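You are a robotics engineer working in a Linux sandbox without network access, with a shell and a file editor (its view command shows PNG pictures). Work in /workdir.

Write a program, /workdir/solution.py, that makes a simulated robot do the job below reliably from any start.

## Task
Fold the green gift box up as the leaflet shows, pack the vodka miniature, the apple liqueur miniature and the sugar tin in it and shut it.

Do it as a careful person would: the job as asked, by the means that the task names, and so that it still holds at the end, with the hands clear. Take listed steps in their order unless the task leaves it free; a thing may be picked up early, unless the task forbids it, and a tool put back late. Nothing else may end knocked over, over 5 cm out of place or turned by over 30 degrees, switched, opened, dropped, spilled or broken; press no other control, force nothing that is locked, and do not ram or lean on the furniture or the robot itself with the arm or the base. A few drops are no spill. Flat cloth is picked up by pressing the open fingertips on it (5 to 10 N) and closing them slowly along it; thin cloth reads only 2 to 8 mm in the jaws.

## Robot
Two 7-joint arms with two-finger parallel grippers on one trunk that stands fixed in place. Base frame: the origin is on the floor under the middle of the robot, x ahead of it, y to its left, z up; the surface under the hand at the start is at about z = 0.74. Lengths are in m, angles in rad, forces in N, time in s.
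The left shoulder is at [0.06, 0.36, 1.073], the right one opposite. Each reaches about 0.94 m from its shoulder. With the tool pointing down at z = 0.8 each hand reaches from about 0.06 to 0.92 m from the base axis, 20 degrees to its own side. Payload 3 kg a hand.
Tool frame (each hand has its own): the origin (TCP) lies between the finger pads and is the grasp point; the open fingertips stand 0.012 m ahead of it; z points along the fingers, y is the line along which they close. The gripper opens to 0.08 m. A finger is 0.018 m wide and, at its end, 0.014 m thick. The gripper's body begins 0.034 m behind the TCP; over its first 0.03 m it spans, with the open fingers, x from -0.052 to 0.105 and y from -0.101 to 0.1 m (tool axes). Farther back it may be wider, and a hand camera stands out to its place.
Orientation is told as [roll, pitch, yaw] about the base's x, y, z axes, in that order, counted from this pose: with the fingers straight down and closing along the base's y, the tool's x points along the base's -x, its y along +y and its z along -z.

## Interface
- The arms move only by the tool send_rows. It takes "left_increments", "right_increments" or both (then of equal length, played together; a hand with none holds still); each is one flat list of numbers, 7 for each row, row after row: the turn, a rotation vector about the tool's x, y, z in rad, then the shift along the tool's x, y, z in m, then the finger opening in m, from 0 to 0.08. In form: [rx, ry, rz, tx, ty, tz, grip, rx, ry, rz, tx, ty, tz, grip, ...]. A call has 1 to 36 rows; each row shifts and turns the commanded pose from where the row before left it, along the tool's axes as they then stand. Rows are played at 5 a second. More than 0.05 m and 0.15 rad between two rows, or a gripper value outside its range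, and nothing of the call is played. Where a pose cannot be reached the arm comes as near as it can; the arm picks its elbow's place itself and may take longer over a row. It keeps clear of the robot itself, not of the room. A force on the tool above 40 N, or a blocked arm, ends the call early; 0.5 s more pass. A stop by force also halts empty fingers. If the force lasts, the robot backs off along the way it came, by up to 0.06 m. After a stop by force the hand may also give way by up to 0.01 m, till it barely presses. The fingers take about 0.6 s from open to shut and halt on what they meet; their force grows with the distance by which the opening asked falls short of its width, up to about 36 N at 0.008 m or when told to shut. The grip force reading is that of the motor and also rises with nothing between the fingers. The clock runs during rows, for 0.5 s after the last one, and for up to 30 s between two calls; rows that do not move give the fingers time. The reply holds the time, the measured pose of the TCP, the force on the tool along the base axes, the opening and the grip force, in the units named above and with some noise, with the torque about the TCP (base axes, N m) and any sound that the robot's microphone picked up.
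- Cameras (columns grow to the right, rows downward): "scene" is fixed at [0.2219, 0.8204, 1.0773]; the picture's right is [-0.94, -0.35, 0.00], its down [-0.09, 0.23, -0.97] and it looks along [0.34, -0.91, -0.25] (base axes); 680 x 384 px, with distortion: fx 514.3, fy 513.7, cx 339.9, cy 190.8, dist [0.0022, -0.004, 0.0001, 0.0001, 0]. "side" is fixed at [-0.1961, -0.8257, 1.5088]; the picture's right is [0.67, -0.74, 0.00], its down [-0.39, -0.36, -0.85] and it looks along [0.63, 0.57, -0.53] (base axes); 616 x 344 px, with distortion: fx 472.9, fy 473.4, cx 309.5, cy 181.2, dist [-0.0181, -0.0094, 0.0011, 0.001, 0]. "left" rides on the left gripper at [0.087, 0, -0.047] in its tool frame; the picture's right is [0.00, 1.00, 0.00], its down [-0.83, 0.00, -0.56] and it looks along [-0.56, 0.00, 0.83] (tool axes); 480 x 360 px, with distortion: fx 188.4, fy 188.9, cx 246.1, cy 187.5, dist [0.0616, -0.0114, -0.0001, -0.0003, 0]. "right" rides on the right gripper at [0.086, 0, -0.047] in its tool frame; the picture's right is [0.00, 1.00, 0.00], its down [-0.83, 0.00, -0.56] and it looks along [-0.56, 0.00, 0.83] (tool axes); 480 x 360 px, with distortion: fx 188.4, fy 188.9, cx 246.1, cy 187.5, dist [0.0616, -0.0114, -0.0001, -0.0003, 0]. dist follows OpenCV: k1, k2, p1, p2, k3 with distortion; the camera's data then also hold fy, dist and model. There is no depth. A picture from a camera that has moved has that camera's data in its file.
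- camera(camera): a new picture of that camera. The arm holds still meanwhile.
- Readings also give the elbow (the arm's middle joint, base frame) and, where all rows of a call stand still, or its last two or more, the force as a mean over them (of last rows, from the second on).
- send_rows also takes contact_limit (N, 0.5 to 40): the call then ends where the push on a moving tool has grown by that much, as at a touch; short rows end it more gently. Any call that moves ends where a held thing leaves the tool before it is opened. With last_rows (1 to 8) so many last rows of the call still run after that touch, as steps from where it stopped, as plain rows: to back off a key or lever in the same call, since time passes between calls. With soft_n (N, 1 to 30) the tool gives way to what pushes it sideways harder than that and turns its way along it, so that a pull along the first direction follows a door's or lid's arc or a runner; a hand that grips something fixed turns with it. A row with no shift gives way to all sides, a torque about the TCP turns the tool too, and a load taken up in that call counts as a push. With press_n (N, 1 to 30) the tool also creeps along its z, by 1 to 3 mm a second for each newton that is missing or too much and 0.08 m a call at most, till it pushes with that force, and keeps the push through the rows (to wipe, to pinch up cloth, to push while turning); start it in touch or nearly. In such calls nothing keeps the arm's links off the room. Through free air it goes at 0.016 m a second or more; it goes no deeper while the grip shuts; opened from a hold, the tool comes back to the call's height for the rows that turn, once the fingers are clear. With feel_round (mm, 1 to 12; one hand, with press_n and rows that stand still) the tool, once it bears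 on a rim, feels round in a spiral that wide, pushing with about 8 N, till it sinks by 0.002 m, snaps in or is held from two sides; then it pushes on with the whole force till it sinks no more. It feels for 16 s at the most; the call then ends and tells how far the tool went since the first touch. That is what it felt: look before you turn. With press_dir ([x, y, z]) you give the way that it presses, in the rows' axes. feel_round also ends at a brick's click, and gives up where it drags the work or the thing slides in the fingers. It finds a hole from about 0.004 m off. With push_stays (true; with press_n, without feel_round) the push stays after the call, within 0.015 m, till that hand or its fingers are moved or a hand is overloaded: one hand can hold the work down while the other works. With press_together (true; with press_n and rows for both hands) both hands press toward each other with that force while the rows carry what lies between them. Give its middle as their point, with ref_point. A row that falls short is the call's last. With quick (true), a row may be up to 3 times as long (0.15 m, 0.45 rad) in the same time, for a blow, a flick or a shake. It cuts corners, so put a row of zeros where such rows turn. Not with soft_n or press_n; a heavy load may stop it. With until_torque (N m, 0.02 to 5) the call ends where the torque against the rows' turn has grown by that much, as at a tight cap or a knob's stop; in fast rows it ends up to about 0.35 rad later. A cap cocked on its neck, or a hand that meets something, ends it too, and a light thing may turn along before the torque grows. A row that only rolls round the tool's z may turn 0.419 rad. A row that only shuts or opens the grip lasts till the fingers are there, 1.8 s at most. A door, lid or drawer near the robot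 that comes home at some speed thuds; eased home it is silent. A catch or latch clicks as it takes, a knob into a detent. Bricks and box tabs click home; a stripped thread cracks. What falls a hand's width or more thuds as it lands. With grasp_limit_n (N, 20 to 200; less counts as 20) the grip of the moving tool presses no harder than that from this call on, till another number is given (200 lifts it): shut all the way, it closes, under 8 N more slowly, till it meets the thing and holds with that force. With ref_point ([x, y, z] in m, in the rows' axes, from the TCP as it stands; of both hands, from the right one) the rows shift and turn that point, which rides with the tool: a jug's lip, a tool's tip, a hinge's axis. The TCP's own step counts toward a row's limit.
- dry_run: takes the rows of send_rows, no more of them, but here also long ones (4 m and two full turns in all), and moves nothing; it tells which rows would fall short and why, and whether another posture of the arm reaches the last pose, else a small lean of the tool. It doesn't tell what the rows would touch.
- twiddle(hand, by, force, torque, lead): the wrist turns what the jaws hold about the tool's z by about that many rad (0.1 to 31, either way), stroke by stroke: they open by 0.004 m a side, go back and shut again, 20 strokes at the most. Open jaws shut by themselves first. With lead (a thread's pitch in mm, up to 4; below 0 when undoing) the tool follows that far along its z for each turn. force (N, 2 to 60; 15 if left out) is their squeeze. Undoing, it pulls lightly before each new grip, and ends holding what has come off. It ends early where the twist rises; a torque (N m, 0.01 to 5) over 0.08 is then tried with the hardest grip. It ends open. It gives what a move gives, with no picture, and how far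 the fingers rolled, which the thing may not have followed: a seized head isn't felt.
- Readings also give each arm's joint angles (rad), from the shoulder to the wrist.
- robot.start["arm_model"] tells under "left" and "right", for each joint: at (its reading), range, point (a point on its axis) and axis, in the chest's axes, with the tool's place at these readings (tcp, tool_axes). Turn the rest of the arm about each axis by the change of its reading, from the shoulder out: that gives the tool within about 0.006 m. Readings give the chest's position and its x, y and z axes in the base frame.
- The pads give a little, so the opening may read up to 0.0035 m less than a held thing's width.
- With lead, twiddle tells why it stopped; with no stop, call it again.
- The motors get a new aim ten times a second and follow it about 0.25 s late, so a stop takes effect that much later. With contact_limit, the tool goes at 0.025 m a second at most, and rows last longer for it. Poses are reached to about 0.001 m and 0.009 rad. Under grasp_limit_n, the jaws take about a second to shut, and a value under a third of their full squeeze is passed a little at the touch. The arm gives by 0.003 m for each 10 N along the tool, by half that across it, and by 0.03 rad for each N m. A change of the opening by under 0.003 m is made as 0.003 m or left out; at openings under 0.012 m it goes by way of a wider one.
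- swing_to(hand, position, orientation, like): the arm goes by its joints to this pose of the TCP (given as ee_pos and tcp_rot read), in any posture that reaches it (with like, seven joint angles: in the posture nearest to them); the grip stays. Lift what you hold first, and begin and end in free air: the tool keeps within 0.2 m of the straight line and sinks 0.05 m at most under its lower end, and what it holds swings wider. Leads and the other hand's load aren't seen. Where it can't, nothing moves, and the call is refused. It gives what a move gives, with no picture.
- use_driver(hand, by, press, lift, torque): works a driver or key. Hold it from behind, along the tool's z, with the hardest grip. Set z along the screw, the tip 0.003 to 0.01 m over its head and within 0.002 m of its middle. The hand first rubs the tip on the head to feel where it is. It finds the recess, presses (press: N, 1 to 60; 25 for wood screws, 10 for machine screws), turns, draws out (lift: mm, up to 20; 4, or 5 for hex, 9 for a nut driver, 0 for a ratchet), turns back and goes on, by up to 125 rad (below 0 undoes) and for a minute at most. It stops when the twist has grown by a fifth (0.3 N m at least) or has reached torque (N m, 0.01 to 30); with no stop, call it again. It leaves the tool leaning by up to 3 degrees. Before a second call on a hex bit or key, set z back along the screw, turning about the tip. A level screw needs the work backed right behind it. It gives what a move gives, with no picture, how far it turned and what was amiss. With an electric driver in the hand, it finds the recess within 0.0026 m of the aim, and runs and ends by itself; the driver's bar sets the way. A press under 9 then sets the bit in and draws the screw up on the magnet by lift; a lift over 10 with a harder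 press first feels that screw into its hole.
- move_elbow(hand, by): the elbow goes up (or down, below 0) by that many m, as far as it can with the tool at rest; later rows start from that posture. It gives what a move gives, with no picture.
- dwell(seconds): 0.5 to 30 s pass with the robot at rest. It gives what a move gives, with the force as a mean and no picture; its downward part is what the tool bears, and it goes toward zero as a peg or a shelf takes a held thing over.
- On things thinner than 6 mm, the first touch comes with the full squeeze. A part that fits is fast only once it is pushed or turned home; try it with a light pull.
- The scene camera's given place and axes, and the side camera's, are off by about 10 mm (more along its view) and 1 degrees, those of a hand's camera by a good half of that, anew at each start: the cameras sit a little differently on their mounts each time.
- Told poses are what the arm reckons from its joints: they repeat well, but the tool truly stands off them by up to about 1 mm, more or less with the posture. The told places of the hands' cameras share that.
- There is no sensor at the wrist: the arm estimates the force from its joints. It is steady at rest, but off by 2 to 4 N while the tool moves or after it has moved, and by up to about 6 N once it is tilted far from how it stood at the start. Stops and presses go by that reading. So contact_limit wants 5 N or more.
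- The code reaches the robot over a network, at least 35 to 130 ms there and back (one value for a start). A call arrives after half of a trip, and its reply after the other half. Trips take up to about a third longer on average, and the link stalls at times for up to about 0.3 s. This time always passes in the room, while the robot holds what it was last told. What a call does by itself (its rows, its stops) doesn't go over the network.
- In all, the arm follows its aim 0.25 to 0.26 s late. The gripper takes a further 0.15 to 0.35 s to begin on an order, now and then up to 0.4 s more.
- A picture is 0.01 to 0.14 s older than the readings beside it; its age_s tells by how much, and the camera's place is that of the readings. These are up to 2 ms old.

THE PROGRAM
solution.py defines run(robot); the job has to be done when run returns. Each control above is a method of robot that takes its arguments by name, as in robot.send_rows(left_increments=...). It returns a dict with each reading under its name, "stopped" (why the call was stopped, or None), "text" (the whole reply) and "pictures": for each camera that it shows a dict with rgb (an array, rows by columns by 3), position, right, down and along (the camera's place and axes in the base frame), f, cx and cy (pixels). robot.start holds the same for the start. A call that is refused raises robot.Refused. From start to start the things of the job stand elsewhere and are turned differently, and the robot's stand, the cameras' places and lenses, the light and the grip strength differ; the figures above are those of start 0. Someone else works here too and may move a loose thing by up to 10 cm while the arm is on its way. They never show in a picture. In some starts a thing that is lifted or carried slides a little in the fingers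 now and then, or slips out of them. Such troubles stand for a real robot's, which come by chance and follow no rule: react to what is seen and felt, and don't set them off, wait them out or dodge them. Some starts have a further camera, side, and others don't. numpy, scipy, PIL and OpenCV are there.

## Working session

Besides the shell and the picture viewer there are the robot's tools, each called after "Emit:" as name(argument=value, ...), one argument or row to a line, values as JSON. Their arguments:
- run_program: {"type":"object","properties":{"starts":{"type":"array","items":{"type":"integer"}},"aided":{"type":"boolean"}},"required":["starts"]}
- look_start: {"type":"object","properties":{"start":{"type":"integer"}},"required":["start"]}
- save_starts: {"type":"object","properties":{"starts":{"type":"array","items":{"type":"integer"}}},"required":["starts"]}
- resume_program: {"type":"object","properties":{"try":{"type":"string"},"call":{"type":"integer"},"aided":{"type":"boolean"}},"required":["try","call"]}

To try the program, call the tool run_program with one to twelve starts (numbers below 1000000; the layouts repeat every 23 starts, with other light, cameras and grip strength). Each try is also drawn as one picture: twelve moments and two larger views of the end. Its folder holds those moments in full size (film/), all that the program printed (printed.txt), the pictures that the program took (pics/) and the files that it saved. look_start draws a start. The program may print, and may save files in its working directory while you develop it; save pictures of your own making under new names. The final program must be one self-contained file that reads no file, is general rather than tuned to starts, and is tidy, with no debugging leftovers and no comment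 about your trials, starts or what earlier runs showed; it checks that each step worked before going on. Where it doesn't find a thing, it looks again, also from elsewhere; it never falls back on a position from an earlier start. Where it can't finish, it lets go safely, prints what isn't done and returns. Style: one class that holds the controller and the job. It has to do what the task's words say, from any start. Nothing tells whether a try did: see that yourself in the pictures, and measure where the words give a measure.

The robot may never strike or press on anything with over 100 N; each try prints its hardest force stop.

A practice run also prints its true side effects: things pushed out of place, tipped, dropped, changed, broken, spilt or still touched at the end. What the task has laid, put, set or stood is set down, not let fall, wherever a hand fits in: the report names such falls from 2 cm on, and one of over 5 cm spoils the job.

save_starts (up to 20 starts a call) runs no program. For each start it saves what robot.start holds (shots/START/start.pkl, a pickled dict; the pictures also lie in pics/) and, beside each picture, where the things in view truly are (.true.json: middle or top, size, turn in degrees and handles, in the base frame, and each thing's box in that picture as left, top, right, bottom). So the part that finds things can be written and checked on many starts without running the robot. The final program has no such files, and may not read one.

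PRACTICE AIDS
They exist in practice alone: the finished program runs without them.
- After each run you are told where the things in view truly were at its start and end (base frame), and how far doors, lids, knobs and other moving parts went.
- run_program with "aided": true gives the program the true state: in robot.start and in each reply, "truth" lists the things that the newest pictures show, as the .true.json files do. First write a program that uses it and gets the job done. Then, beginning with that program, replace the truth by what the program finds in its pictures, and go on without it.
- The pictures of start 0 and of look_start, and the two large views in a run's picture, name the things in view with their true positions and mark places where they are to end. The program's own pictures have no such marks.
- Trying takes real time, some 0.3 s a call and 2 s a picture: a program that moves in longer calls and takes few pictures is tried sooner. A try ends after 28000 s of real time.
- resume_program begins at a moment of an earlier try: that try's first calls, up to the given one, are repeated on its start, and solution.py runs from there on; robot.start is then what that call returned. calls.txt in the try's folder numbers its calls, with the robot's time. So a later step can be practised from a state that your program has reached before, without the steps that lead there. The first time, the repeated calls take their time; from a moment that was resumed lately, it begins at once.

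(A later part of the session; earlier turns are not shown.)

```bash
cd /workdir; sed -n 1,520p dev/main.py
```

```text
# ---------------------------------------------------------------------- hand poses in the box's frame

def watching(side):
    return pose((side * 225, -10, 170), outward(side, 18))


def corner(side, x, y, z):
    """The shut fingers, leaning outward, with the inner edge of their tips at this place."""
    return pose((side * x, y, z), outward(side, 25), (-9, 0, 12))


def front_grip(side, x, z=51.5):
    return pose((side * x, -61.6, z), outward(side))


def front_edge(side, x, angle, radius, below):
    """Jaws 44 mm apart, with the back of one fingertip this far below the front wall's middle plane."""
    c, s = polar(angle)
    return pose((side * x, -61.6 - radius * c - below * s, 1.5 + radius * s - below * c), outward(side), (0, -side * 36, 12))


def ear_grip(wall, ear, lean, out=0.0):
    grip = pose((-100, 97.6, 43.5), rx(-lean) @ ALONG, (0, 0, out))
    return hinge((0, 61.6, 1.5), rx(wall)) @ hinge((-100, 0, 1.5), ry(ear - 90)) @ grip


def on_inner_wall(wall, top, along):
    """A point on the outside of the inner wall, with the outer wall and both top creases at these angles."""
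    inner = polar(wall + 2 * top)
    return (103.4, 1.5) + 62.9 * polar(wall) + 6.8 * polar(wall + top) + along * inner + 1.5 * np.array([inner[1], -inner[0]])


KEPT = 0.6  # the share of a fold that a crease keeps once it has been held for some seconds
LOOKOUTS = ((420, 230, 380, 14), (470, 190, 340, 0), (560, 320, 340, 20), (440, 420, 340, 25))


def rows_between(A, B):
    return max(apart(A, B) / 45, np.linalg.norm(twist(A, B)) / 0.135)


class Trouble(Exception):
    pass


class GiftBox:
    def __init__(self, robot):
        self.robot = robot
        self.state = dict(robot.start)
        self.aim = {h: self.measured(h) for h in HANDS}
        self.jaws = {h: 80.0 for h in HANDS}
        self.holding = {}
        self.clicks = 0
        self.shape, self.loose = {}, []
        self.table = self.leaflet = None
        self.whites, self.gifts = {}, {}

    @property
    def box(self):
        return on_table(*(self.shape[k] for k in PLACE))

    # ------------------------------------------------------------------ control

    def call(self, control, **args):
        try:
            reply = getattr(self.robot, control)(**args)
        except self.robot.Refused as refusal:
            raise Trouble(str(refusal))
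        self.state.update(reply)
        self.clicks += reply.get('text', '').count('click')
        return reply

    def measured(self, hand):
        axes = Rotation.from_euler('xyz', self.state[hand + '_tcp_rot']).as_matrix() @ DOWN
        return pose(np.array(self.state[hand + '_ee_pos']) * 1e3, axes)

    def width(self, hand):
        return self.state[hand + '_grip_width'] * 1e3

    def local(self, hand):
        return inverse(self.box) @ self.aim[hand]

    def play(self, ways, jaws=None, speed=200.0):
        """Takes the hands through their poses (base frame) together, easing in and out."""
        count = max(len(way) for way in ways.values())
        ways = {h: [self.aim[h]] + list(way) + [way[-1]] * (count - len(way)) for h, way in ways.items()}
        widths = {h: np.broadcast_to((jaws or {}).get(h, self.jaws[h]), count) for h in ways}
        length = [max(rows_between(w[i], w[i + 1]) for w in ways.values()) for i in range(count)]
        rows = []
        for i in range(count):
            before, after, marks = sum(length[:i]), sum(length[i + 1:]), [0.0]
            while len(marks) == 1 or marks[-1] < length[i] - 1e-9:
                starting = np.sqrt(0.44 * (before + marks[-1])) + 0.16
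                ending = max(np.sqrt(0.44 * (length[i] - marks[-1] + after)) - 0.22, 0.06)
                marks.append(marks[-1] + min(speed / 225, 1.0, starting, ending))
            rows += [{h: (blend(w[i], w[i + 1], m / marks[-1]), widths[h][i]) for h, w in ways.items()} for m in marks[1:]]
        while rows:
            rows = rows[self.send(rows[:36]):]

    def send(self, rows):
        """Plays one call's rows and returns how many of them are done. A row on the way may fall short, the last one hardly."""
        args = {h + '_increments': [] for h in rows[0]}
        for row in rows:
            for h, (T, width) in row.items():
                T = blend(self.aim[h], T, 1.1 / max(rows_between(self.aim[h], T), 1.1))
                step = self.aim[h][:3, :3].T @ (T[:3, 3] - self.aim[h][:3, 3])
                args[h + '_increments'] += [float(v) for v in (*twist(self.aim[h], T), *step / 1e3, width / 1e3)]
                self.aim[h], self.jaws[h] = T, width
        reply = self.call('send_rows', **args)
        why, short = reply['stopped'], re.search(r'out of reach.*?row (\d+)', reply['text'])
        if why or short:
            self.aim = {h: self.measured(h) for h in HANDS}
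        if why:
            brushed = re.search(r'row (\d+) \((\w+) hand\).*left the tool', why)
            if not brushed or brushed[2] in self.holding:
                raise Trouble(why)
            return max(int(brushed[1]) - 1, 1)
        if short and int(short[1]) < len(rows):
            return int(short[1])
        if any(apart(self.measured(h), T) > 15 for h, (T, _) in rows[-1].items()):
            raise Trouble('a pose was out of reach')
        return len(rows)

    def move(self, hand, *way, jaws=None, speed=200.0):
        """Takes one hand through poses given in the box's frame."""
        self.play({hand: [self.box @ T for T in way] or [self.aim[hand]]}, {} if jaws is None else {hand: jaws}, speed)

    def swing(self, hand, T):
        """Goes to a pose in free air. The elbow turns away from the other arm, or up if the hand is to lie flat."""
        rpy = Rotation.from_matrix(T[:3, :3] @ DOWN).as_euler('xyz').tolist()
        elbow_out = [-0.8, 1.1, 1.15, 2.3, -1.35, 0.65, 0.9 + (rpy[2] if hand == 'left' else -rpy[2])]
        like = elbow_out if T[2, 2] < -0.6 else [0, 0, 0, 2.3, 0, 0.65, 0]
        try:
            why = self.call('swing_to', hand=hand, position=(T[:3, 3] / 1e3).tolist(), orientation=rpy, like=like)['stopped']
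        except Trouble:
            return self.play({hand: [T]})
        if why:
            raise Trouble(why)
        self.aim[hand] = T

    def fly(self, hand, T):
        """Rises above everything on the table and swings to a pose up there."""
        if self.aim[hand][2, 3] < TABLE + 260:
            self.play({hand: [raised(self.aim[hand], TABLE + 330)]})
        self.swing(hand, raised(T, TABLE + 330))

    def come_in(self, side, T, jaws=None):
        """Steps aside from the box, turns the hand there and comes back from that side to a pose in free air."""
        hand, here, aside = hand_of(side), self.local(hand_of(side)), (side * 290, np.clip(T[1, 3], -10, 80))
        self.move(hand, raised(here, 150), pose((side * 290, np.clip(here[1, 3], -10, 80), max(here[2, 3], 170)), here[:3, :3]))
        self.swing(hand, self.box @ pose((*aside, max(T[2, 3], 170)), T[:3, :3]))
        self.move(hand, raised(T, 150), T, jaws=jaws)

    def pinch(self, hand, name, thickness=3.0):
        self.move(hand, jaws=0)
        self.holding[hand] = name
        if abs(self.width(hand) - thickness) > 1.5 + thickness / 10:
            raise Trouble(f'the {name} is not between the fingers')

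    def let_go(self, hand, width=30.0, rise=0.0):
        self.holding.pop(hand, None)
        self.play({hand: [self.aim[hand]]}, {hand: width})
        if rise:
            self.play({hand: [shift(z=rise) @ self.aim[hand]]})

    def wait(self, seconds):
        why = self.call('dwell', seconds=float(seconds))['stopped']
        if why:
            raise Trouble(why)

    def back_off(self):
        """Lets go of everything and draws both hands out of the work."""
        self.aim = {h: self.measured(h) for h in HANDS}
        for hand in HANDS[::-1]:
            with suppress(Trouble):
                if self.width(hand) > self.jaws[hand] + 1 or hand in self.holding:
                    self.let_go(hand, min(self.width(hand) + 20, 80))
                if self.aim[hand][2, 3] < TABLE + 260:
                    out = self.aim[hand] @ shift(z=-60)
                    self.play({hand: [out, raised(out, TABLE + 150)]}, speed=120)

    # ------------------------------------------------------------------ looking

    def views(self, *hands):
        pictures = {h: self.call('camera', camera=h)['pictures'][h] for h in hands or HANDS}
        return [make_view(h, picture, {g: (self.measured(g), self.width(g)) for g in HANDS}) for h, picture in pictures.items()]

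    def overview(self, x, y, z, lean):
        for side in sorted(SIDES, key=lambda side: -side * self.aim[hand_of(side)][1, 3]):
            self.fly(hand_of(side), pose((x, -side * y, TABLE + z), ry(lean) @ DOWN))
        if min(self.jaws.values()) < 80:
            self.play({h: [self.aim[h]] for h in HANDS}, dict.fromkeys(HANDS, 80))
        return self.views()

    def look(self, *changed, views=None):
        """Brings the box's place and creases up to date. Returns how far the box has moved."""
        self.loose += [name for name in changed if name not in self.loose]
        result, before = track(views or self.views(), self.shape, self.loose, changed), self.box
        if result.share < 0.4:
            raise Trouble('the box is not clearly seen')
        self.shape = result.shape
        return apart(before, self.box, 100)

    def angle(self, name):
        return self.shape.get(name, 0.0)

    def panel(self, name, **angles):
        """A panel's pose in the box's frame, with some creases at other angles than they have now."""
        return panel_poses({**self.shape, **angles})[name]

    def hover(self, poses, jaws=None):
        """Brings the hands to poses near the box, and follows it if it is no longer where it was."""
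        for _ in range(3):
            self.play({h: [self.box @ T] for h, T in poses.items()}, jaws)
            if self.look() < 12:
                return
        raise Trouble('the box does not stay in its place')

    def watch(self, *changed):
        for side in SIDES:
            if hand_of(side) not in self.holding:
                self.come_in(side, watching(side), jaws=80)
        self.look(*changed)

    def spot(self, name, views, z=0.0):
        found = find_gift(GIFTS[name], views, self.shape, self.table, self.whites, z)
        if found is not None:
            self.gifts[name] = found
        return found is not None

    def seek(self, name):
        if not any(self.spot(name, self.overview(*lookout)) for lookout in LOOKOUTS):
            raise Trouble(f'the {name} is nowhere to be seen')

    def survey(self):
        """Finds everything on the table, and calibrates both hand cameras on the flat blank."""
        views = self.overview(*LOOKOUTS[0]) + self.overview(*LOOKOUTS[1])
        shape = search_box(views, {})
        hub = (placed(shape)[0] @ HUB)[:3, 3]
        for x, y, z, yaw, lean in ((-70, 150, 150, 0, 0), (0, 190, 130, 90, 15), (0, 110, 70, 90, 0)):
            self.play({hand_of(side): [pose(hub + (x, -side * y, z), rz(side * yaw) @ ry(-lean) @ DOWN)] for side in SIDES})
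            views += self.views()
        mounts = {key: 6 if i < 3 else 0.7 for keys in MOUNTS.values() for i, key in enumerate(keys)}
        self.shape, share, _ = fit(views, shape, dict(x=30, y=30, yaw=5, **mounts), (16, 12, 8, 5, 3, 2, 2))
        if share < 0.65:
            raise Trouble('the blank is not clearly seen')
        self.table = find_table(views[:2], self.shape)
        self.whites = {view['name']: table_colour(view, self.shape, self.table) for view in views[:2]}
        self.leaflet = find_leaflet(views[:4], self.shape, self.whites)
        for name in GIFTS:
            if not self.spot(name, views[:4]):
                self.seek(name)

    # ------------------------------------------------------------------ laying the blank out

    def hub(self):
        return np.array([*(self.box @ HUB)[:2, 3], self.shape['yaw']])

    def drag_to(self, goal):
        """Slides and turns the flat blank under one fingertip corner of each hand."""
        def fingers(place, z):
            return {hand_of(side): on_table(*place) @ pose((side * 100, 0, z), outward(side, 4) @ rx(4), (9, 14, 12)) for side in SIDES}

        for _ in range(12):
            start = self.hub()
            to_go = np.r_[goal[:2] - start[:2], wrap(goal[2] - start[2])]
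            if np.linalg.norm(to_go[:2]) < 7 and abs(to_go[2]) < 2.5:
                return
            stroke = to_go / max(np.ceil(abs(to_go[2]) / 36), 1)
            first = np.r_[start[:2], -90 - stroke[2] / 2]
            for hand, T in fingers(first, 90).items():
                if self.aim[hand][2, 3] > TABLE + 150:
                    self.fly(hand, T)
            self.play({h: [shift(z=60) @ T, T] for h, T in fingers(first, 8).items()}, dict.fromkeys(HANDS, 0))
            self.play({h: [T] for h, T in fingers(first, -1).items()}, speed=15)
            self.play({h: [fingers(first + s * stroke, -1)[h] for s in steps(0.2, 1, 0.2)] for h in HANDS}, speed=80)
            self.play({h: [shift(z=20) @ self.aim[h], T] for h, T in fingers((*(first + stroke)[:2], -90), 90).items()})
            x, y, _ = moved(on_table(*start + stroke), -HUB[:3, 3])
            self.shape.update(x=x, y=y, yaw=wrap(start[2] + stroke[2]))
            self.look()
        raise Trouble('the blank does not follow the fingers')

    def lay_out(self):
        route, in_the_way = plan_route(self.hub(), self.table, self.leaflet, self.gifts)
        swept = np.concatenate([moved(on_table(*place) @ inverse(HUB), at_height(RIM_POINT[::4], 0)) for place in along_route(route)])
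        for name in in_the_way:
            self.seek(name)
            self.put_aside(name, swept, 95)
        if in_the_way:
            self.look(views=self.overview(*LOOKOUTS[0]))
        for place in route[1:]:
            self.drag_to(place)

    # ------------------------------------------------------------------ folding

    def crease(self, name, least, wanted, overbend, bent_along=()):
        """Overbends a crease, further each time, until it stays at `least` degrees or more."""
        target = wanted / KEPT
        for _ in range(4):
            if self.angle(name) >= least:
                return
            overbend(min(target, 166))
            self.shape[name] = wanted
            self.look(name, *bent_along)
            if self.angle(name) > least - 12:
                target += (wanted - self.angle(name)) / KEPT
        if self.angle(name) < least - 3:
            raise Trouble(f'the {name} does not stay folded')

    def pry_front(self):
        """Pushes the front wall's edge up by friction, with a fingertip of the other hand behind the blank as a stop."""
        def stop(y, z):
            return pose((-side * 130, y, z), rx(-1.6) @ outward(-side), (0, side * 39, 12))

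        side = -1 if self.shape['y'] > 70 and self.shape['x'] > 445 else 1
        hand, holder, edge = hand_of(side), hand_of(-side), partial(front_edge, side, -70, below=0.5)
        self.hover({holder: stop(125, 70), hand: shift(x=side * 70, z=55) @ edge(0, 70)}, {holder: 78, hand: 44})
        self.play({holder: [self.box @ stop(125, 8)], hand: [self.box @ shift(z=z) @ edge(0, 70) for z in (40, 4)]})
        self.move(holder, stop(124.5, 2), stop(121.8, 0.6), stop(121.8, -3.5), speed=10)
        self.move(hand, edge(0, 66), edge(0, 58.5), speed=10)
        self.move(hand, *[edge(a, 58.5) for a in steps(3, 62, 4)], speed=20)
        self.wait(4)
        self.move(hand, edge(35, 95))
        self.stand_back()

    def overbend_front(self, target):
        def press(z):
            return pose((-50, 140, z), outward(-1, 4) @ rx(-3), (9, -54, 12))

        def behind(angle):
            if angle >= 90:
                return shift(y=1.6) @ front_edge(1, 40, angle, 50, 1.5)
            return shift(y=1.6, z=-np.interp(angle, (40, 90), (11, 12.7))) @ front_edge(1, 40, angle, 62.7, 1.5)

        ready = front_edge(1, 40, 0, 70, -4.5)
        self.play({'left': [self.box @ press(z) for z in (90, 8)], 'right': [self.box @ shift(z=z) @ ready for z in (100, 10)]}, {'left': 80, 'right': 44})
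        self.move('left', press(-4), speed=15)
        self.move('right', ready, *[behind(a) for a in steps(15, target + 4, 7)], speed=60)
        self.wait(10)
        self.move('right', *[behind(a) for a in steps(target - 5, 70, 12)], speed=120)
        self.stand_back()

    def stand_back(self):
        self.play({hand_of(side): [raised(self.aim[hand_of(side)], TABLE + 110), self.box @ watching(side)] for side in SIDES})

    def raise_front(self):
        self.watch('front')
        if self.angle('front') < 12:
            self.pry_front()
            self.look('front')
            if self.angle('front') < 12:
                raise Trouble('the front wall did not come up')
        self.crease('front', 86.5, 91, self.overbend_front, [hand + ' front ear' for hand in HANDS])

    def hold_front(self, side, x=25.0):
        hand = hand_of(side)
        self.move(hand, front_grip(side, 225, 160))
        self.hover({hand: front_grip(side, x, 125)}, {hand: 40})
        self.move(hand, front_grip(side, x))
        self.pinch(hand, 'front wall')

    def leave_front(self, side):
        self.let_go(hand_of(side))
        self.move(hand_of(side), shift(z=80) @ self.local(hand_of(side)), front_grip(side, 225, 160), watching(side), jaws=[30, 80, 80])

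    def get_under(self, side, edge, y, lift):
        """Tips the blank up by its front wall and puts the other hand's fingertips under a panel's edge."""
        hand, holder = hand_of(side), hand_of(-side)
        rest = self.local(holder)
        self.play({hand: [self.box @ corner(side, edge + 25, y, 110)], holder: [self.box @ shift(z=lift) @ rest]}, {hand: 0})
        self.move(hand, corner(side, edge + 12, y, 22), corner(side, edge - 8.5, y, 22), speed=120)
        self.move(holder, rest, speed=80)

    def overbend_back_ear(self, side, target):
        def at(angle):
            x, z = (100, 1.5) + 46 * polar(angle - 2)
            return corner(side, x, 88, z)

        hand, start = hand_of(side), self.angle(hand_of(side) + ' back ear')
        if start < 50:
            self.get_under(side, 157.5, 88, 80)
        else:
            self.move(hand, corner(side, 170, 88, 100), corner(side, 170, 88, 25), jaws=0)
        self.move(hand, *[at(a) for a in steps(30, target, 12)], speed=90)
        self.wait(7)
        self.move(hand, *[at(a) for a in steps(135, 65, 18)], corner(side, 140, 88, 100), watching(side))

    def overbend_front_ear(self, side, target):
        def at(angle, z=42.0):
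            c, s = polar(angle)
            x, y = (100, -62.3) + np.interp(angle, (90, 140), (34, 46)) * polar(angle) + (1.5 + 14 * abs(c)) * np.array([s, -c])
            return corner(side, x, y, z)

        hand = hand_of(side)
        self.move(hand, at(-50, 100), at(-50), jaws=0)
        self.move(hand, *[at(a) for a in steps(-40, target, 12)], speed=90)
        self.wait(7)
        self.move(hand, *[at(a) for a in steps(135, 65, 18)], at(65, 100), watching(side))

    def fold_ears(self, side):
        hand = hand_of(side)
        self.watch(hand + ' back ear', hand + ' front ear')
        self.hold_front(-side)
        self.look()
        self.crease(hand + ' back ear', 82, 88, partial(self.overbend_back_ear, side))
        self.crease(hand + ' front ear', 82, 88, partial(self.overbend_front_ear, side))
        if side > 0:
            self.start_side(side)
        self.leave_front(-side)

    def start_side(self, side):
        """Bends a side far enough for a finger to get behind it."""
        def at(angle):
            x, z = (103.4, 1.5) + 112 * polar(angle)
            return corner(side, x, -5, z)

        hand, wall = hand_of(side), hand_of(side) + ' wall'
        if self.angle(wall) < 18:
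            self.get_under(side, 234, -5, 58)
            self.move(hand, *[at(a) for a in steps(16, 64, 8)], speed=90)
            self.wait(3)
            self.move(hand, *[at(a) for a in steps(56, 32, 8)], corner(side, 235, -5, 70), corner(side, 235, -5, 140), watching(side))
            self.shape.update({wall: 27, hand + ' top': 8})
            self.look(wall, hand + ' top')
        if self.angle(wall) < 18:
            raise Trouble(f'the {wall} did not come up')

    def raise_back(self):
        """Raises the back wall by its left ear, in two grips, and keeps hold of it."""
        def swing_up(start, end, lean):
            self.move('left', ear_grip(start, ear, lean, 50), ear_grip(start, ear, lean), jaws=30)
            self.pinch('left', 'back ear')
            self.move('left', *[ear_grip(a, np.interp(a - start, (0, 25), (ear, 65)), lean) for a in steps(start + 5, end, 6)], speed=90)

        ear, end = self.angle('left back ear'), 89
        self.come_in(-1, ear_grip(self.angle('back'), ear, 35 if self.angle('back') < 18 else 60, 90), jaws=30)
        if self.angle('back') < 18:
            swing_up(self.angle('back'), 60, 35)
            self.wait(5)
            self.move('left', *[ear_grip(a, np.interp(a, (30, 45), (ear, 65)), 35) for a in steps(55, 28, 5)], speed=90)
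            self.let_go('left')
            self.move('left', ear_grip(28, ear, 35, 50))
            self.shape['back'] = 25
            self.look('back')
            if self.angle('back') < 18:
                raise Trouble('the back wall did not come up')
        swing_up(self.angle('back'), end, 60)
        self.leave_front(1)
        self.shape.update({'back': 88, 'left back ear': 65})
        for _ in range(3):
            self.look('back')
            if self.angle('back') > 86.5:
                return
            end += min(89 - self.angle('back'), 10)
            self.move('left', ear_grip(end, 65, 60), speed=40)
        raise Trouble('the back wall does not stand upright')

    def roll_side(self, side):
        """Rolls a side up and over its ears."""
        def finger(x, z, width, lean, back=0.0):
            return pose((side * x, 0, z), ry(side * lean) @ ALONG, (0, side * (width / 2 + back), 12))

        def push(wall, top):
            x, z = on_inner_wall(wall, top, 43)
            return finger(max(x, on_inner_wall(wall, top, 61)[0]), z, 44, 12, 14)

        def shove(x):
            return finger(x, 44, -80, 40)

        hand = hand_of(side)
        if self.angle(hand + ' wall') < 38:
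            self.come_in(side, finger(245, 42, 44, 12, 14), jaws=44)
            self.move(hand, *[push(*a) for a in ((20, 2), (30, 2), (42, 4), (55, 6), (70, 10), (84, 15), (88, 25), (90, 35), (90, 45))], speed=65)
            tops = steps(50, 80, 5)
        else:  # a side that has sprung back stays curled, so the outer finger has to lead
            self.come_in(side, shove(210), jaws=80)
            self.move(hand, shove(106), speed=50)
            tops = steps(65, 80, 5)
        self.shape.update({hand + ' wall': 50, hand + ' top': 50, hand + ' inner': 55})
        points = [on_inner_wall(90, top, 29 + (top - 45) / 5) for top in tops]
        self.move(hand, *[finger(x, z, 109 - x, np.interp(top, (55, 80), (12, 0))) for top, (x, z) in zip(tops, points)],
                  jaws=[109 - x for x, _ in points], speed=20)
        self.latch_side(side)

    def latch_side(self, side):
        """Squeezes and rocks a rolled side until its tabs are in their slots, then presses them home from above."""
        def squeeze(lean):
            return pose((side * 98.5, 0, 37), ry(side * lean) @ ALONG)

        def on_top(z):
            return pose((side * 99, 0, z), ALONG, (0, 0, 12))

        hand, self.clicks = hand_of(side), 0
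        for _ in range(3):
            self.move(hand, shift(x=-side * 4) @ squeeze(-9), jaws=30, speed=60)
            self.move(hand, jaws=0)
            for _ in range(6):
                self.move(hand, squeeze(1))
                flat = self.width(hand) < 9.6
                self.move(hand, squeeze(-9))
                if flat:
                    break
            self.let_go(hand, 40, 65)
            if self.clicks < 2:
                self.move(hand, jaws=0)
                self.move(hand, on_top(72))
                self.move(hand, on_top(63), speed=15)
                self.move(hand, on_top(80), on_top(100), jaws=[0, 30])
            if self.clicks >= 2:
                break
        else:
            raise Trouble(f'the tabs of the {hand} side did not click home')
        fixed = {hand + ' wall': 90, hand + ' top': 82, hand + ' inner': 98, hand + ' back ear': 90, hand + ' front ear': 90}
        self.shape.update(fixed)
        self.loose = [name for name in self.loose if name not in fixed]

    def close_right_side(self):
        self.watch('back', 'right wall', 'right top', 'right inner')
        self.hold_front(1, 70)
```

```bash
cd /workdir; sed -n 520,770p dev/main.py; cat dev/wrap.py
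```

```text
        self.hold_front(1, 70)
        self.look()
        self.raise_back()
        self.roll_side(1)
        self.move('left', *[hinge((-100, 61.6, 0), rz(a)) @ self.local('left') for a in (7, 15)], speed=90)
        self.let_go('left', 20)
        self.move('left', shift(z=35) @ self.local('left'), pose((-150, 0, 125), ALONG))
        self.shape['left back ear'] = 86

    def close_left_side(self):
        self.watch('left back ear', 'left wall', 'left top', 'left inner')
        self.hold_front(1, 70)
        self.look()
        self.start_side(-1)
        self.roll_side(-1)
        self.leave_front(1)

    # ------------------------------------------------------------------ packing

    def card(self):
        poses = placed(self.shape)[RIM_PANEL]
        return np.einsum('nij,nj->ni', poses[:, :3, :2], RIM_POINT) + poses[:, :3, 3]

    def best_grip(self, name, leaning):
        """The hand and the grip, in the gift's frame, that keep clear of everything with the least turn; first, by how much they fail to."""
        thing = self.gifts[name]
        others = [moved(T, GIFTS[other].form.solid) for other, T in self.gifts.items() if other != name]
        obstacles = np.concatenate([self.card(), moved(self.leaflet, TENT), *others])
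        hand, options = 'left' if thing[1, 3] > self.shape['y'] else 'right', []
        for upright in GIFTS[name].form.grips:
            for roll, pitch in product((0, -14, 14), (0, -20, 20)) if leaning else [(0, 0)]:
                grip = shift(z=abs(roll) / 2) @ upright @ pose((0, 0, 0), rx(roll) @ ry(pitch))
                way = [shift(z=z) @ thing @ grip for z in (0, 70, 160, 310)]
                fault = max(max(6 - clearance(T, 64, obstacles), strain(hand, T)) for T in way)
                options.append((fault, abs(roll) + abs(pitch) + 10 * way[0][0, 0], hand, grip))
        fault, _, hand, grip = min(options, key=lambda option: option[:2])
        return fault, hand, grip

    def pick(self, name, leaning=False):
        """Takes a gift off the table. Returns the hand and the gift's pose in it."""
        _, hand, grip = self.best_grip(name, leaning)
        idle = 1 if hand == 'left' else -1
        self.fly(hand_of(idle), pose((500, self.shape['y'] - idle * 420, 0), rz(60 * idle) @ DOWN))
        self.fly(hand, self.gifts[name] @ grip)
        for height in (180, 70, 45, 110, 70):
            expected = self.gifts[name]
            above = shift(z=height) @ expected @ grip
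            self.play({hand: [raised(above, self.aim[hand][2, 3]), above]}, {hand: 80})
            seen = self.spot(name, self.views(hand))
            if apart(expected, self.gifts[name], 50) > 35:
                raise Trouble(f'the {name} is no longer where it was')
            if seen and height < 120 and apart(expected, self.gifts[name], 50) < 8:
                break
        else:
            raise Trouble(f'the {name} is not clearly seen')
        self.play({hand: [shift(z=z) @ self.gifts[name] @ grip for z in (35, 0)]}, {hand: 64}, speed=80)
        self.pinch(hand, name, GIFTS[name].form.width)
        self.play({hand: [shift(z=35) @ self.aim[hand]]})
        return hand, inverse(grip)

    def in_hand(self, hand, held):
        """Where the gift lies in the hand now, since it may have slid or tipped between the pads."""
        name = self.holding[hand]
        found = fit_gift(GIFTS[name], self.views(hand), self.shape, self.whites,
                         lambda x, z, pitch: self.measured(hand) @ pose((x, 0, z), ry(pitch)) @ held, [(0, 0, 0)], (2, 2, 4))
        return held if found is None else inverse(self.measured(hand)) @ found

    def set_down(self, hand, held, place, axes, lowest):
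        """Lowers the gift until it touches down with its middle over a place, lets go and rises."""
        solid = moved(pose((0, 0, 0), axes) @ held, GIFTS[self.holding[hand]].form.solid)
        down = raised(pose(place - (*(axes @ held[:3, 3])[:2], solid[:, 2].min()), axes), lowest)
        above = raised(down, self.aim[hand][2, 3])
        self.play({hand: [above, shift(z=12) @ down]})
        self.play({hand: [down]}, speed=25)
        self.let_go(hand, self.width(hand) + 9)
        self.play({hand: [down @ shift(z=-30), shift(z=70) @ down @ shift(z=-30)]})

    def put_aside(self, name, keep_off, distance):
        """Lays a gift on the nearest free part of the table that is this far from some points."""
        hand, held = self.pick(name, leaning=True)
        thing = self.gifts[name]
        spots = moved(self.table, [(x, y, 0) for x in range(70, 560, 10) for y in range(45, 1200, 10)])
        others = [T[:3, 3] for other, T in self.gifts.items() if other != name]
        reach = np.linalg.norm((spots - SHOULDERS[hand])[:, :2], axis=1)
        faults = [least - cKDTree(np.array(points)[:, :2]).query(spots[:, :2])[0]
                  for points, least in ((keep_off, distance), (moved(self.leaflet, TENT), 120), (others, 115))]
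        fault = np.maximum(np.max(faults + [340 - reach, reach - 680], axis=0), 0)
        spot = spots[np.argmin(20 * fault + np.linalg.norm(spots - thing[:3, 3], axis=1))]
        axes = rz(-yaw_of(self.aim[hand] @ pose((0, 0, 0), DOWN))) @ self.aim[hand][:3, :3]
        self.play({hand: [pose((*spot[:2], self.aim[hand][2, 3]), self.aim[hand][:3, :3])]})
        self.set_down(hand, self.in_hand(hand, held), spot, axes, TABLE + inverse(held)[2, 3])
        if not self.spot(name, self.views(hand)):
            raise Trouble(f'the {name} is not where it was laid')

    def packed(self, name):
        x, y, _ = moved(inverse(self.box) @ self.gifts[name], GIFTS[name].form.solid).T
        return np.abs(x).max() < 102 and np.abs(y).max() < 68

    def pack(self, name):
        self.seek(name)
        self.look()
        if self.packed(name):
            return
        if self.best_grip(name, False)[0] > 0:
            self.put_aside(name, self.card(), 135)
        hand, held = self.pick(name)
        slot, here = GIFTS[name].slot, self.local(hand)
        out = np.sign(here[0, 3]) * 275
        axes = ry(-12 * slot) @ ALONG
        detour = [pose((out, here[1, 3], here[2, 3]), here[:3, :3]), pose((out, 0, here[2, 3]), here[:3, :3])]
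        self.move(hand, *detour, pose((out, -15, here[2, 3]), ALONG), pose((0.7 * out, -15, 105), ALONG), pose((0.5 * out, -15, 108), axes))
        self.look()
        held = self.in_hand(hand, held)
        self.set_down(hand, held, moved(self.box, (50 * slot, 3 * abs(slot), 4)), self.box[:3, :3] @ axes, TABLE + (26 if slot else 36))
        self.move(hand, pose((50 * slot, -15, 150), ALONG), jaws=80)
        if not self.spot(name, self.views(hand), 3) or not self.packed(name):
            raise Trouble(f'the {name} is not seen in the box')

    # ------------------------------------------------------------------ shutting

    def tuck_grip(self, side, out=0.0, **angles):
        return self.panel('tuck', **angles) @ pose((side * 30, 286 + out, 1.5), rx(-90) @ outward(side))

    def hold_tuck(self, side):
        hand = hand_of(side)
        self.come_in(side, self.tuck_grip(side, 75), jaws=50)
        if self.look() > 12:
            raise Trouble('the box is no longer where it was')
        self.move(hand, self.tuck_grip(side, 50), self.tuck_grip(side))
        self.pinch(hand, 'tuck flap')

    def overbend_wing(self, side, target):
        def at(angle):
            place = self.panel(hand + ' wing', **{hand + ' wing': angle}) @ shift(side * 128, 192)
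            return pose(place[:3, 3] - place[:3, 2] * (np.abs(place[:3, 2] @ axes[:, :2]) @ (9, 14)), axes, (0, 0, 12))

        hand, axes = hand_of(side), rz(-side * 15) @ ry(side * 60) @ ALONG
        self.come_in(side, shift(x=side * 70, z=40) @ at(-25), jaws=0)
        self.move(hand, shift(x=side * 45) @ at(-25), at(-25))
        self.move(hand, *[at(a) for a in steps(-15, target, 12)], speed=90)
        self.wait(7)
        self.move(hand, *[at(a) for a in steps(140, 65, 18)], shift(x=side * 110, z=60) @ at(65))

    def fold_wing(self, side):
        wing, holder = hand_of(side) + ' wing', hand_of(-side)
        self.watch(wing, 'lid')
        self.hold_tuck(-side)
        self.crease(wing, 76, 91, partial(self.overbend_wing, side))
        self.let_go(holder, 40, 70)

    def hold_wall(self):
        down = pose((-105, 0, 66), outward(-1, 38), (-3, 0, 12))
        self.move('left', shift(x=-40, z=40) @ down, shift(x=-10, z=15) @ down, shift(z=4) @ down, jaws=70)
        self.move('left', shift(z=-7) @ down, speed=15)

    def overbend_tuck(self, target):
        """Bends the tuck flap in the jaws. The lid leans back meanwhile, so that the hand clears the front wall."""
        def at(angle, out=0.0):
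            return self.tuck_grip(1, out, lid=np.interp(angle, (65, 100), (self.angle('lid'), -10)), tuck=min(angle, 100))

        self.hold_tuck(1)
        self.hold_wall()
        self.move('right', *[at(a) for a in steps(self.angle('tuck'), target, 8)], speed=120)
        self.wait(7)
        self.move('right', *[at(a) for a in steps(target - 8, 58, 8)])
        self.let_go('right', 40)
        self.move('right', at(58, 50), shift(z=60) @ at(30, 50))
        self.move('left', self.local('left') @ shift(z=-60), watching(-1))

    def open_lid(self):
        """Pushes a lid that has sprung back upright again, by the edge of its tuck flap."""
        def at(lid):
            return pose(moved(self.panel('tuck', lid=lid), (20, 300, 1.5)), rx(15) @ outward(1), (0, -14, 0))

        first = shift(y=-18) @ at(self.angle('lid'))
        self.move('right', shift(x=200, z=50) @ first, shift(z=50) @ first, first, jaws=0)
        self.move('right', *[at(a) for a in steps(self.angle('lid'), -6, 8)], shift(y=-30) @ at(-6), shift(y=-30, z=60) @ at(-6), speed=80)
        self.shape['lid'] = 0
        self.watch('lid', 'tuck')

    def tuck_in(self):
        """Takes the lid down by its corner, wedged between the fingertips, and steers the tuck flap in behind the front wall."""
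        def at(lid):
            tuck = np.interp(lid, (0, 12, 22, 28, 45, 58), (50, 72, 98, 108, 110, 117))
            place = moved(self.panel('tuck', lid=lid, tuck=tuck), (20, 274, 0))
            return pose(place, rx(np.clip(lid + tuck / 2 - 92, -25, 28)) @ outward(1), (0, 20, 12))

        self.hold_wall()
        self.move('right', raised(self.local('right'), 270), shift(z=60) @ at(0), jaws=40)
        if self.look() > 12:
            raise Trouble('the box is no longer where it was')
        self.move('right', *[at(a) for a in steps(0, 71, 6)], speed=70)
        self.move('right', *[self.on_lid(71, 28 - 4 * i, 40 + 5 * i) for i in range(1, 5)], jaws=[45, 50, 55, 60], speed=50)

    def on_lid(self, lid, tilt=12, width=60):
        return pose(moved(self.panel('lid', lid=lid), (20, 212, 0)), rx(tilt) @ outward(1), (0, -width / 2, 12))

    def shut_lid(self):
        self.watch('lid', 'tuck')
        if self.angle('lid') < 66:
            if self.angle('lid') > 8:
                self.open_lid()
            self.crease('tuck', 42, 60, self.overbend_tuck, ['lid'])
            self.tuck_in()
        else:
            self.move('right', shift(z=50) @ self.on_lid(66), self.on_lid(66), jaws=60)
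        self.move('right', *[self.on_lid(a) for a in steps(74, 182.5 - self.angle('back'), 3)], speed=25)
        self.wait(5)
        self.play({'right': [shift(z=120) @ self.aim['right']], 'left': [self.aim['left'] @ shift(z=-60)]})
        self.wait(5)
        self.shape.update({'back': 91, 'lid': 90, 'tuck': 89})
        self.watch('lid', 'tuck')
        if self.angle('back') + self.angle('lid') < 176 or self.angle('tuck') < 70:
            raise Trouble('the lid does not stay shut')

    # ------------------------------------------------------------------ the job

    def steps(self):
        return [('find the things', self.survey), ('lay the blank out', self.lay_out), ('raise the front wall', self.raise_front),
                *[(f'fold the {hand_of(side)} ears in', partial(self.fold_ears, side)) for side in (1, -1)],
                ('raise the back and close the right side', self.close_right_side), ('close the left side', self.close_left_side),
                *[(f'pack the {name}', partial(self.pack, name)) for name in GIFTS],
                *[(f'bend the {hand_of(side)} wing', partial(self.fold_wing, side)) for side in (1, -1)], ('shut the lid', self.shut_lid)]

    def attempt(self, what, step):
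        for _ in range(4):
            try:
                step()
                return True
            except Trouble as trouble:
                print(f'Could not {what}: {trouble}')
                self.back_off()
        return False

    def run(self):
        todo = self.steps()
        while todo and self.attempt(*todo[0]):
            todo.pop(0)
        print('Not done: ' + '; '.join(what for what, _ in todo) if todo else 'The box is folded, packed and shut.')


def run(robot):
    GiftBox(robot).run()


# ---- practice wrapper (never part of the final file)
import pickle, base64, time, traceback
np.set_printoptions(precision=1, suppress=True, linewidth=200)
SHORT = {'front': 'F', 'back': 'B', 'tuck': 'tuck', 'lid': 'lid'}
for _s in HANDS: SHORT.update({f'{_s} {a}': _s[0] + b for a, b in (('front ear', 'fe'), ('back ear', 'be'), ('wall', 'o'), ('top', 't'), ('inner', 'i'), ('wing', 'w'))})
def mine(k):
    for a, b in (('front wall', 'front'), ('back wall', 'back'), ('tuck flap', 'tuck'), ('outer wall', 'wall'), ('wall top', 'top'), ('inner wall', 'inner'), ('lid wing', 'wing')): k = k.replace(a, b)
    return k
def log(*a):
    with open('log.txt', 'a') as f: print(*a, file=f)
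class Dev(GiftBox):
    def __init__(s, robot):
        s.n = 0; s.truth = {}; s.tag = ''; s.fails = 0
        super().__init__(robot); s.take(robot.start)
    def take(s, rep):
        t = rep.get('truth')
        if t:
            if isinstance(t, dict): t = t.get('things', t)
            for x in t: s.truth[x['name'].replace('green gift box ', '')] = dict(x, at=s.n)
    def call(s, control, **a):
        s.n += 1; r = super().call(control, **a)
        if control == 'camera':
            s.take(r)
            with open('views.pkl', 'ab') as f: pickle.dump(dict(n=s.n, camera=a['camera'], state={k: v for k, v in s.state.items() if k not in ('pictures', 'text', 'truth', 'arm_model')}, truth=dict(s.truth), tag=s.tag, shape=dict(s.shape), loose=list(s.loose), changed=getattr(s, 'changed', None), by=s.where()), f)
        else:
            B = s.box if 'x' in s.shape else np.eye(4)
            log(f'#{s.n} {s.where()}', *[f"{h[0]} {(inverse(B) @ s.measured(h))[:3, 3].round().astype(int)} w={s.width(h):.1f} F={np.round(B[:3, :3].T @ s.state[h + '_ft_force']).astype(int)}" for h in HANDS], r.get('stopped') or '', *re.findall('heard.*', r.get('text', '')), *[l + str(np.round([s.state[h + '_joint angles'] for h in HANDS], 2).tolist()) for l in r.get('text', '').split('\n') if 'short' in l])
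        return r
    def where(s):
        return '/'.join([f.name for f in traceback.extract_stack() if f.name in GiftBox.__dict__ and f.name not in ('run', 'attempt', 'call', 'send', 'play', 'move', 'views')][-3:])
    def true_shape(s):
        b = s.truth['green gift box']; c = np.array(b['centre']); yaw = b['yaw']; num = []
        for k, off in (('tuck flap', 90), ('lid', 90), ('back wall', 90), ('left inner wall', 180), ('right inner wall', 0), ('left wall top', 180), ('right wall top', 0), ('left outer wall', 180), ('right outer wall', 0), ('front wall', -90)):
            if k in s.truth and 'pivot' in s.truth[k] and s.truth[k]['at'] == b['at']:
                v = np.array(s.truth[k]['pivot']) - c; d = wrap(np.degrees(np.arctan2(v[1], v[0])) - off - yaw)
                if abs(d) < 1 and np.linalg.norm(v[:2]) > 0.1: num.append(d)
        return dict({mine(k): v['now'] for k, v in s.truth.items() if 'now' in v and v['at'] >= s.n - 2}, x=c[0] * 1e3, y=c[1] * 1e3, yaw=yaw + (np.mean(num) if num else 0))
    def look(s, *changed, views=None):
        s.changed = changed; views = views or s.views(); s.changed = None; keep = {}
        real = globals()['track']
        def spy(*a): keep['r'] = real(*a); return keep['r']
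        globals()['track'] = spy; t0 = time.process_time()
        try: return super().look(*changed, views=views)
        except Trouble:
            if not TRUST: raise
            return 0
        finally:
            globals()['track'] = real; r = keep['r']; e = r.shape
            if s.truth:
                t = s.true_shape()
                log(f"#{s.n} LOOK {s.where()} {r.share:.2f} {time.process_time() - t0:.1f}s d={np.array([wrap(e[k] - t[k]) for k in PLACE])}", *[f"{SHORT[k]}={t[k]:.1f}{e.get(k, 0) - t[k]:+.1f}" for k in SHORT if k in t and (k in changed or abs(e.get(k, 0) - t[k]) > 2.5)])
                if TRUST: s.shape.update(t)
            else: log(f"#{s.n} LOOK {s.where()} {r.share:.2f} {np.array([e[k] for k in PLACE])}", *[f"{SHORT[k]}={e.get(k, 0):.1f}" for k in s.loose])
    def spot(s, name, views, z=0.0):
        ok = super().spot(name, views, z); t = s.truth.get(name)
        log(f'#{s.n} SPOT {name[:5]}', ok and (s.gifts[name][:2, 3], round(yaw_of(s.gifts[name]))), t and (np.array(t['centre']) * 1e3, t['yaw'], t['tilt'])); return ok
    def in_hand(s, hand, held):
        r = super().in_hand(hand, held); t = s.truth.get(s.holding[hand])
        log(f'#{s.n} HELD', held[:3, 3], r[:3, 3], np.degrees(twist(held, r)), t and (moved(inverse(s.measured(hand)), np.array(t['centre']) * 1e3), t['tilt'])); return r
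    def back_off(s):
        print(f'  (call {s.n})'); s.fails += 1
        if s.fails > FAILS: s.call('camera', camera='scene'); s.views(); raise StopIteration
        super().back_off()
def run(robot):
    c = Dev(robot); first = 0
    if RESUME:
        st = pickle.loads(base64.b64decode(RESUME)); first = st.pop('_done') + 1; c.__dict__.update(st); c.fails = 0
    try:
        for i, (what, step) in list(enumerate(c.steps()))[first:]:
            c.tag = what; log('==', i, what)
            if not c.attempt(what, step): print('GAVE UP', what); break
            pickle.dump(dict({k: v for k, v in c.__dict__.items() if k not in ('robot', 'state')}, _done=i), open(f'after_{i}.pkl', 'wb'))
            if i == UNTIL: break
    except StopIteration: pass
    print(f'ended at step {i}, call {c.n}, t={c.state["clock"]}')
```

```bash
cd /workdir; sed -n 1,300p dev/vis.py
```

```text
import re
from collections import namedtuple
from contextlib import suppress
from functools import partial
from itertools import product

import numpy as np
import cv2
from scipy.spatial import cKDTree
from scipy.spatial.transform import Rotation

HANDS = ('left', 'right')
SIDES = (-1, 1)
TABLE = 740.0
DOWN = np.diag([-1.0, 1.0, -1.0])


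# ---------------------------------------------------------------------- poses (mm and degrees)

def turn(axis, degrees):
    return cv2.Rodrigues(np.radians(degrees) * np.asarray(axis, float))[0]


def rx(degrees):
    return turn((1, 0, 0), degrees)


def ry(degrees):
    return turn((0, 1, 0), degrees)


def rz(degrees):
    return turn((0, 0, 1), degrees)


def pose(place, axes=np.eye(3), point=(0, 0, 0)):
    """The pose with these axes that has its own `point` at `place`."""
    T = np.eye(4)
    T[:3, :3] = axes
    T[:3, 3] = np.asarray(place, float) - axes @ np.asarray(point, float)
    return T


def hinge(point, axes):
    return pose(point, axes, point)


def shift(x=0.0, y=0.0, z=0.0):
    return pose((x, y, z))


def on_table(x, y, yaw):
    return pose((x, y, TABLE), rz(yaw))


def yaw_of(T):
    return np.degrees(np.arctan2(T[1, 0], T[0, 0]))


def raised(T, z):
    return shift(z=max(z - T[2, 3], 0)) @ T


def moved(T, points):
    return np.asarray(points, float) @ T[:3, :3].T + T[:3, 3]


def inverse(T):
    return np.linalg.inv(T)


def twist(A, B):
    return Rotation.from_matrix(A[:3, :3].T @ B[:3, :3]).as_rotvec()


def apart(A, B, radius=0.0):
    """How far two poses differ, for a thing of this radius."""
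    return np.linalg.norm(A[:3, 3] - B[:3, 3]) + radius * np.linalg.norm(twist(A, B))


def blend(A, B, s):
    return pose(A[:3, 3] + s * (B[:3, 3] - A[:3, 3]), A[:3, :3] @ Rotation.from_rotvec(s * twist(A, B)).as_matrix())


def polar(degrees):
    return np.array([np.cos(np.radians(degrees)), np.sin(np.radians(degrees))])


def wrap(degrees):
    return (degrees + 180) % 360 - 180


def steps(a, b, size):
    return np.linspace(a, b, int(np.ceil(abs(b - a) / size)) + 1)


def at_height(points, z):
    return np.c_[points, np.broadcast_to(z, len(points))]


def hand_of(side):
    return 'right' if side > 0 else 'left'


def outward(side, lean=0.0):
    """Jaws across the box, camera and lean toward this side."""
    return ry(side * lean) @ rz(90 + 90 * side) @ DOWN


ALONG = rz(90) @ DOWN


# ---------------------------------------------------------------------- the blank
# Its frame: the origin under the middle of the floor panel, x to the right, y toward the lid. The card is 3 mm thick.

def both(half):
    return half + [(-x, y) for x, y in half[::-1]]


def across(half):
    return [(x, -y) for x, y in half] + half[::-1]


def cut_blank():
    """Each panel's parent, a point on its crease, the crease's axis and its outline, counter-clockwise."""
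    ear = [(100, 65.4), (154, 65.4), (157.5, 69), (157.5, 107), (132, 120.7), (100, 122.6)]
    wing = [(92, 128), (100, 128.8), (110, 133.3), (119, 139.9), (128.7, 150.6), (136.6, 161.6), (146.4, 178.5), (146.4, 218.7), (92, 238.1)]
    panels = {'base': (None, (0, 0), (1, 0), both([(103.4, -61.6), (103.4, 61.6)])),
              'front': ('base', (0, -61.6), (-1, 0), both([(100, -124.4), (100, -61.6)])),
              'back': ('base', (0, 61.6), (1, 0), both([(100, 61.6), (100, 124.6)])),
              'lid': ('back', (0, 124.6), (1, 0), both([(92, 124.6), (92, 243.9)])),
              'tuck': ('lid', (0, 243.9), (1, 0), both([(88.3, 243.9), (88.3, 282), (86, 289), (81.5, 294.5), (75, 298.7), (67, 300.5)]))}
    for side in (1, -1):
        name = hand_of(side) + ' '
        for part, parent, crease, outline in (
                ('back ear', 'back', 100, ear),
                ('front ear', 'front', 100, [(x, -y) for x, y in ear[::-1]]),
                ('wall', 'base', 103.4, across([(103.4, 63.3), (166.3, 63.3)])),
                ('top', name + 'wall', 166.3, across([(166.3, 59.2), (173.1, 59.2)])),
                ('inner', name + 'top', 173.1, across([(173.1, 59.2), (234.2, 55.9)])),
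                ('wing', 'lid', 92, wing)):
            panels[name + part] = (parent, (side * crease, 0), (0, -side), [(side * x, y) for x, y in outline[::side]])
    return panels


PANELS = cut_blank()
NAMES = list(PANELS)
PLACE = ('x', 'y', 'yaw')
MOUNTS = {h: [f'{h} camera {i}' for i in range(6)] for h in HANDS}


def panel_poses(shape):
    """Where each panel's flat coordinates lie in the box's frame, with the creases at these angles."""
    poses = {}
    for name, (parent, point, axis, _) in PANELS.items():
        poses[name] = poses[parent] @ hinge((*point, 1.5), turn((*axis, 0), shape.get(name, 0))) if parent else np.eye(4)
    return poses


def placed(shape):
    return on_table(*(shape[k] for k in PLACE)) @ np.array(list(panel_poses(shape).values()))


def sides_of(outline):
    """The corners of a convex outline, its sides and their outward normals."""
    corners = np.array(outline, float)
    sides = np.roll(corners, -1, axis=0) - corners
    return corners, sides, sides[:, ::-1] * (1, -1) / np.linalg.norm(sides, axis=1)[:, None]


BOUNDS = [(normals.T, (corners * normals).sum(1)) for corners, _, normals in (sides_of(p[3]) for p in PANELS.values())]


def within(panel, points, margin=0.0):
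    normals, offsets = BOUNDS[panel]
    return (points @ normals - offsets < margin).all(-1)


def rim_points():
    """Points round each panel: the panel, the place, the outward normal and the panel beyond (-1 at a cut edge)."""
    rim = []
    for i, (name, (parent, _, _, outline)) in enumerate(PANELS.items()):
        joined = [j for j, other in enumerate(NAMES) if other == parent or PANELS[other][0] == name]
        holes = [[(x + u, y + v) for u, v in both([(2.4, 12.9), (2.4, -12.9)])] for x in (-96.8, 96.8) for y in (-32.6, 32.6)] if not parent else []
        for corner, side, normal in (edge for loop in [outline] + holes for edge in zip(*sides_of(loop))):
            count = max(round(np.linalg.norm(side) / 5), 1)
            for point in corner + np.outer((np.arange(count) + 0.5) / count, side):
                rim.append((i, point, normal, next((j for j in joined if within(j, point + 0.3 * normal)), -1)))
    return [np.array(column) for column in zip(*rim)]


RIM_PANEL, RIM_POINT, RIM_NORMAL, RIM_BEYOND = rim_points()


# ---------------------------------------------------------------------- seeing the box

def eye_of(view, shape):
    """The camera's pose, with its mount as calibrated."""
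    mount = np.array([shape.get(k, 0.0) for k in MOUNTS.get(view['name'], range(6))])
    return view['pose'] @ pose(mount[:3], turn(mount[3:], 1))


def project(view, eye, points):
    local = (points - eye[:3, 3]) @ eye[:3, :3]
    flat = local[..., :2] / np.maximum(local[..., 2:], 2)
    r2 = np.minimum((flat ** 2).sum(-1, keepdims=True), 3)
    return flat * (1 + view['dist'][0] * r2 + view['dist'][1] * r2 ** 2) * view['focal'] + view['centre']


def sample(image, pixels):
    return cv2.remap(image, pixels.astype(np.float32), None, cv2.INTER_LINEAR, borderMode=cv2.BORDER_REPLICATE)


def in_frame(view, pixels, margin=4):
    return ((pixels > margin) & (pixels < np.array(view['green'].shape[::-1]) - 1 - margin)).all(-1)


def hand_parts(width):
    """Boxes round the parts of a hand in its tool frame, the camera last."""
    parts = [((-32, -103, -110), (32, 103, -33)), ((-56, -92, -420), (56, 92, -100)), ((-54, -30, -92), (-30, 30, -42))]
    for s in SIDES:
        parts += [((-11, s * (width / 2 - 2), -15), (11, s * (width / 2 + 17), 13)), ((-12, s * (width / 2 + 3), -34), (12, s * (width / 2 + 28), -12))]
    return np.sort(parts + [((30, -20, -95), (114, 20, -38))], axis=1)


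def behind_hands(view, eye, points):
    """Which of these points a part of either hand hides."""
    hidden = np.zeros(len(points), bool)
    for hand, (T, width) in view['hands'].items():
        source = moved(inverse(T), eye[:3, 3])
        rays = moved(inverse(T), points) - source + 1e-9
        for part in hand_parts(width)[:-1 if hand == view['name'] else None]:
            ends = (part[:, None] - source) / rays
            hidden |= np.maximum(ends.min(0).max(1), 0) < np.minimum(ends.max(0).min(1), 1)
    return hidden


def crossing(panel, P, eye, points):
    """Whether the sight line through each point meets this panel, and how far beyond the point."""
    start = moved(inverse(P), eye[:3, 3])
    ray = moved(inverse(P), points) - start
    share = (1.5 - start[2]) / (ray[..., 2] + 1e-9)
    return within(panel, start[:2] + share[..., None] * ray[..., :2], 1.5) & (share > 0), (share - 1) * np.linalg.norm(ray, axis=-1)


def edges_in(view, shape):
    """The card's edges that this view should show: panel, place on it, pixel, outward normal, and whether only green lies behind."""
    eye, poses = eye_of(view, shape), placed(shape)
    T, cut = poses[RIM_PANEL], RIM_BEYOND < 0
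    source = np.einsum('ni,nij->nj', eye[:3, 3] - T[:, :3, 3], T[:, :3, :3])
    out = at_height(RIM_NORMAL, 0)
    along, sight = np.cross((0, 0, 1), out), source - at_height(RIM_POINT, 1.5)
    sight /= np.linalg.norm(sight, axis=1)[:, None]
    away = np.cross(along, sight) * np.sign(sight[:, 2:])
    away /= np.linalg.norm(away, axis=1)[:, None] + 1e-9
    onward = np.einsum('nki,nkj,nj->ni', T[:, :3, :3], poses[RIM_BEYOND][:, :3, :3], out)
    local = at_height(RIM_POINT, 1.5) + 1.5 * np.where(cut[:, None], np.sign(sight) * (0, 0, 1), away)
    world = np.einsum('nij,nj->ni', T[:, :3, :3], local) + T[:, :3, 3]
    pixel = project(view, eye, world)
    tangent = project(view, eye, world + np.einsum('nij,nj->ni', T[:, :3, :3], along)) - pixel
    size = np.linalg.norm(tangent, axis=1) + 1e-9
    normal = tangent[:, ::-1] * (-1, 1) * np.sign(sight[:, 2:]) / size[:, None]
    keep = in_frame(view, pixel) & (cut | ((onward * away).sum(1) < -0.05)) & (np.abs(sight[:, 2]) > 0.1)
    keep[keep] = ~behind_hands(view, eye, world[keep])
    backed = np.zeros(len(keep), bool)
    for j, P in enumerate(poses):
        met, gap = crossing(j, P, eye, world)
        met &= (RIM_PANEL != j) & (RIM_BEYOND != j)
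        keep &= ~(met & (gap < 4))
        backed |= met
    backed &= ~(cut & ((out * sight).sum(1) * size > 0.4))
    return [a[keep] for a in (RIM_PANEL, local, pixel, normal, backed, np.minimum(size, 1))]


def find_edges(view, pixel, normal, backed, reach):
    """How far along each normal the green changes most like a card's edge, and how clearly."""
    offsets = np.arange(-reach - 2, reach + 3)
    line = pixel[:, None] + offsets[:, None] * normal[:, None]
    tangent = (normal[:, ::-1] * (1, -1))[:, None]
    profile = np.mean([sample(view['green'], line + t * tangent) for t in (-2.4, -1.2, 0, 1.2, 2.4)], axis=0)
    fall = profile[:, :-2] - profile[:, 2:]
    fall[backed] = np.abs(fall[backed])
    before, peak, after = fall[:, :-2], fall[:, 1:-1], fall[:, 2:]
    level = np.maximum(profile[:, :-4], profile[:, 4:])
    clear = np.clip((peak - 3) / (0.3 * np.maximum(level, 12)) - 0.3, 0, 1) * (peak >= before) * (peak > after) * (profile[:, :-4] > 7)
    best = (clear * np.exp(-(offsets[2:-2] / reach) ** 2)).argmax(1)[:, None]
    before, peak, after, clear = (np.take_along_axis(a, best, 1)[:, 0] for a in (before, peak, after, clear))
    return best[:, 0] - reach + np.clip((after - before) / np.maximum(2 * (2 * peak - before - after), 1e-6), -0.5, 0.5), clear


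Fit = namedtuple('Fit', 'shape share merit')


def fit(views, guess, doubt, reaches=(10, 7, 5, 3, 2, 2)):
    """Fits the values named in `doubt` to the edges in the views. Returns the shape, the share of edges found and a merit to rank fits by."""
    shape, keys = dict(guess), list(doubt)
    firmness = 1 / np.array([doubt[k] for k in keys]) ** 2
    for reach in reaches:
        nudged = [dict(shape, **{k: shape.get(k, 0) + 0.05}) for k in keys]
        poses = [placed(other) for other in nudged]
```

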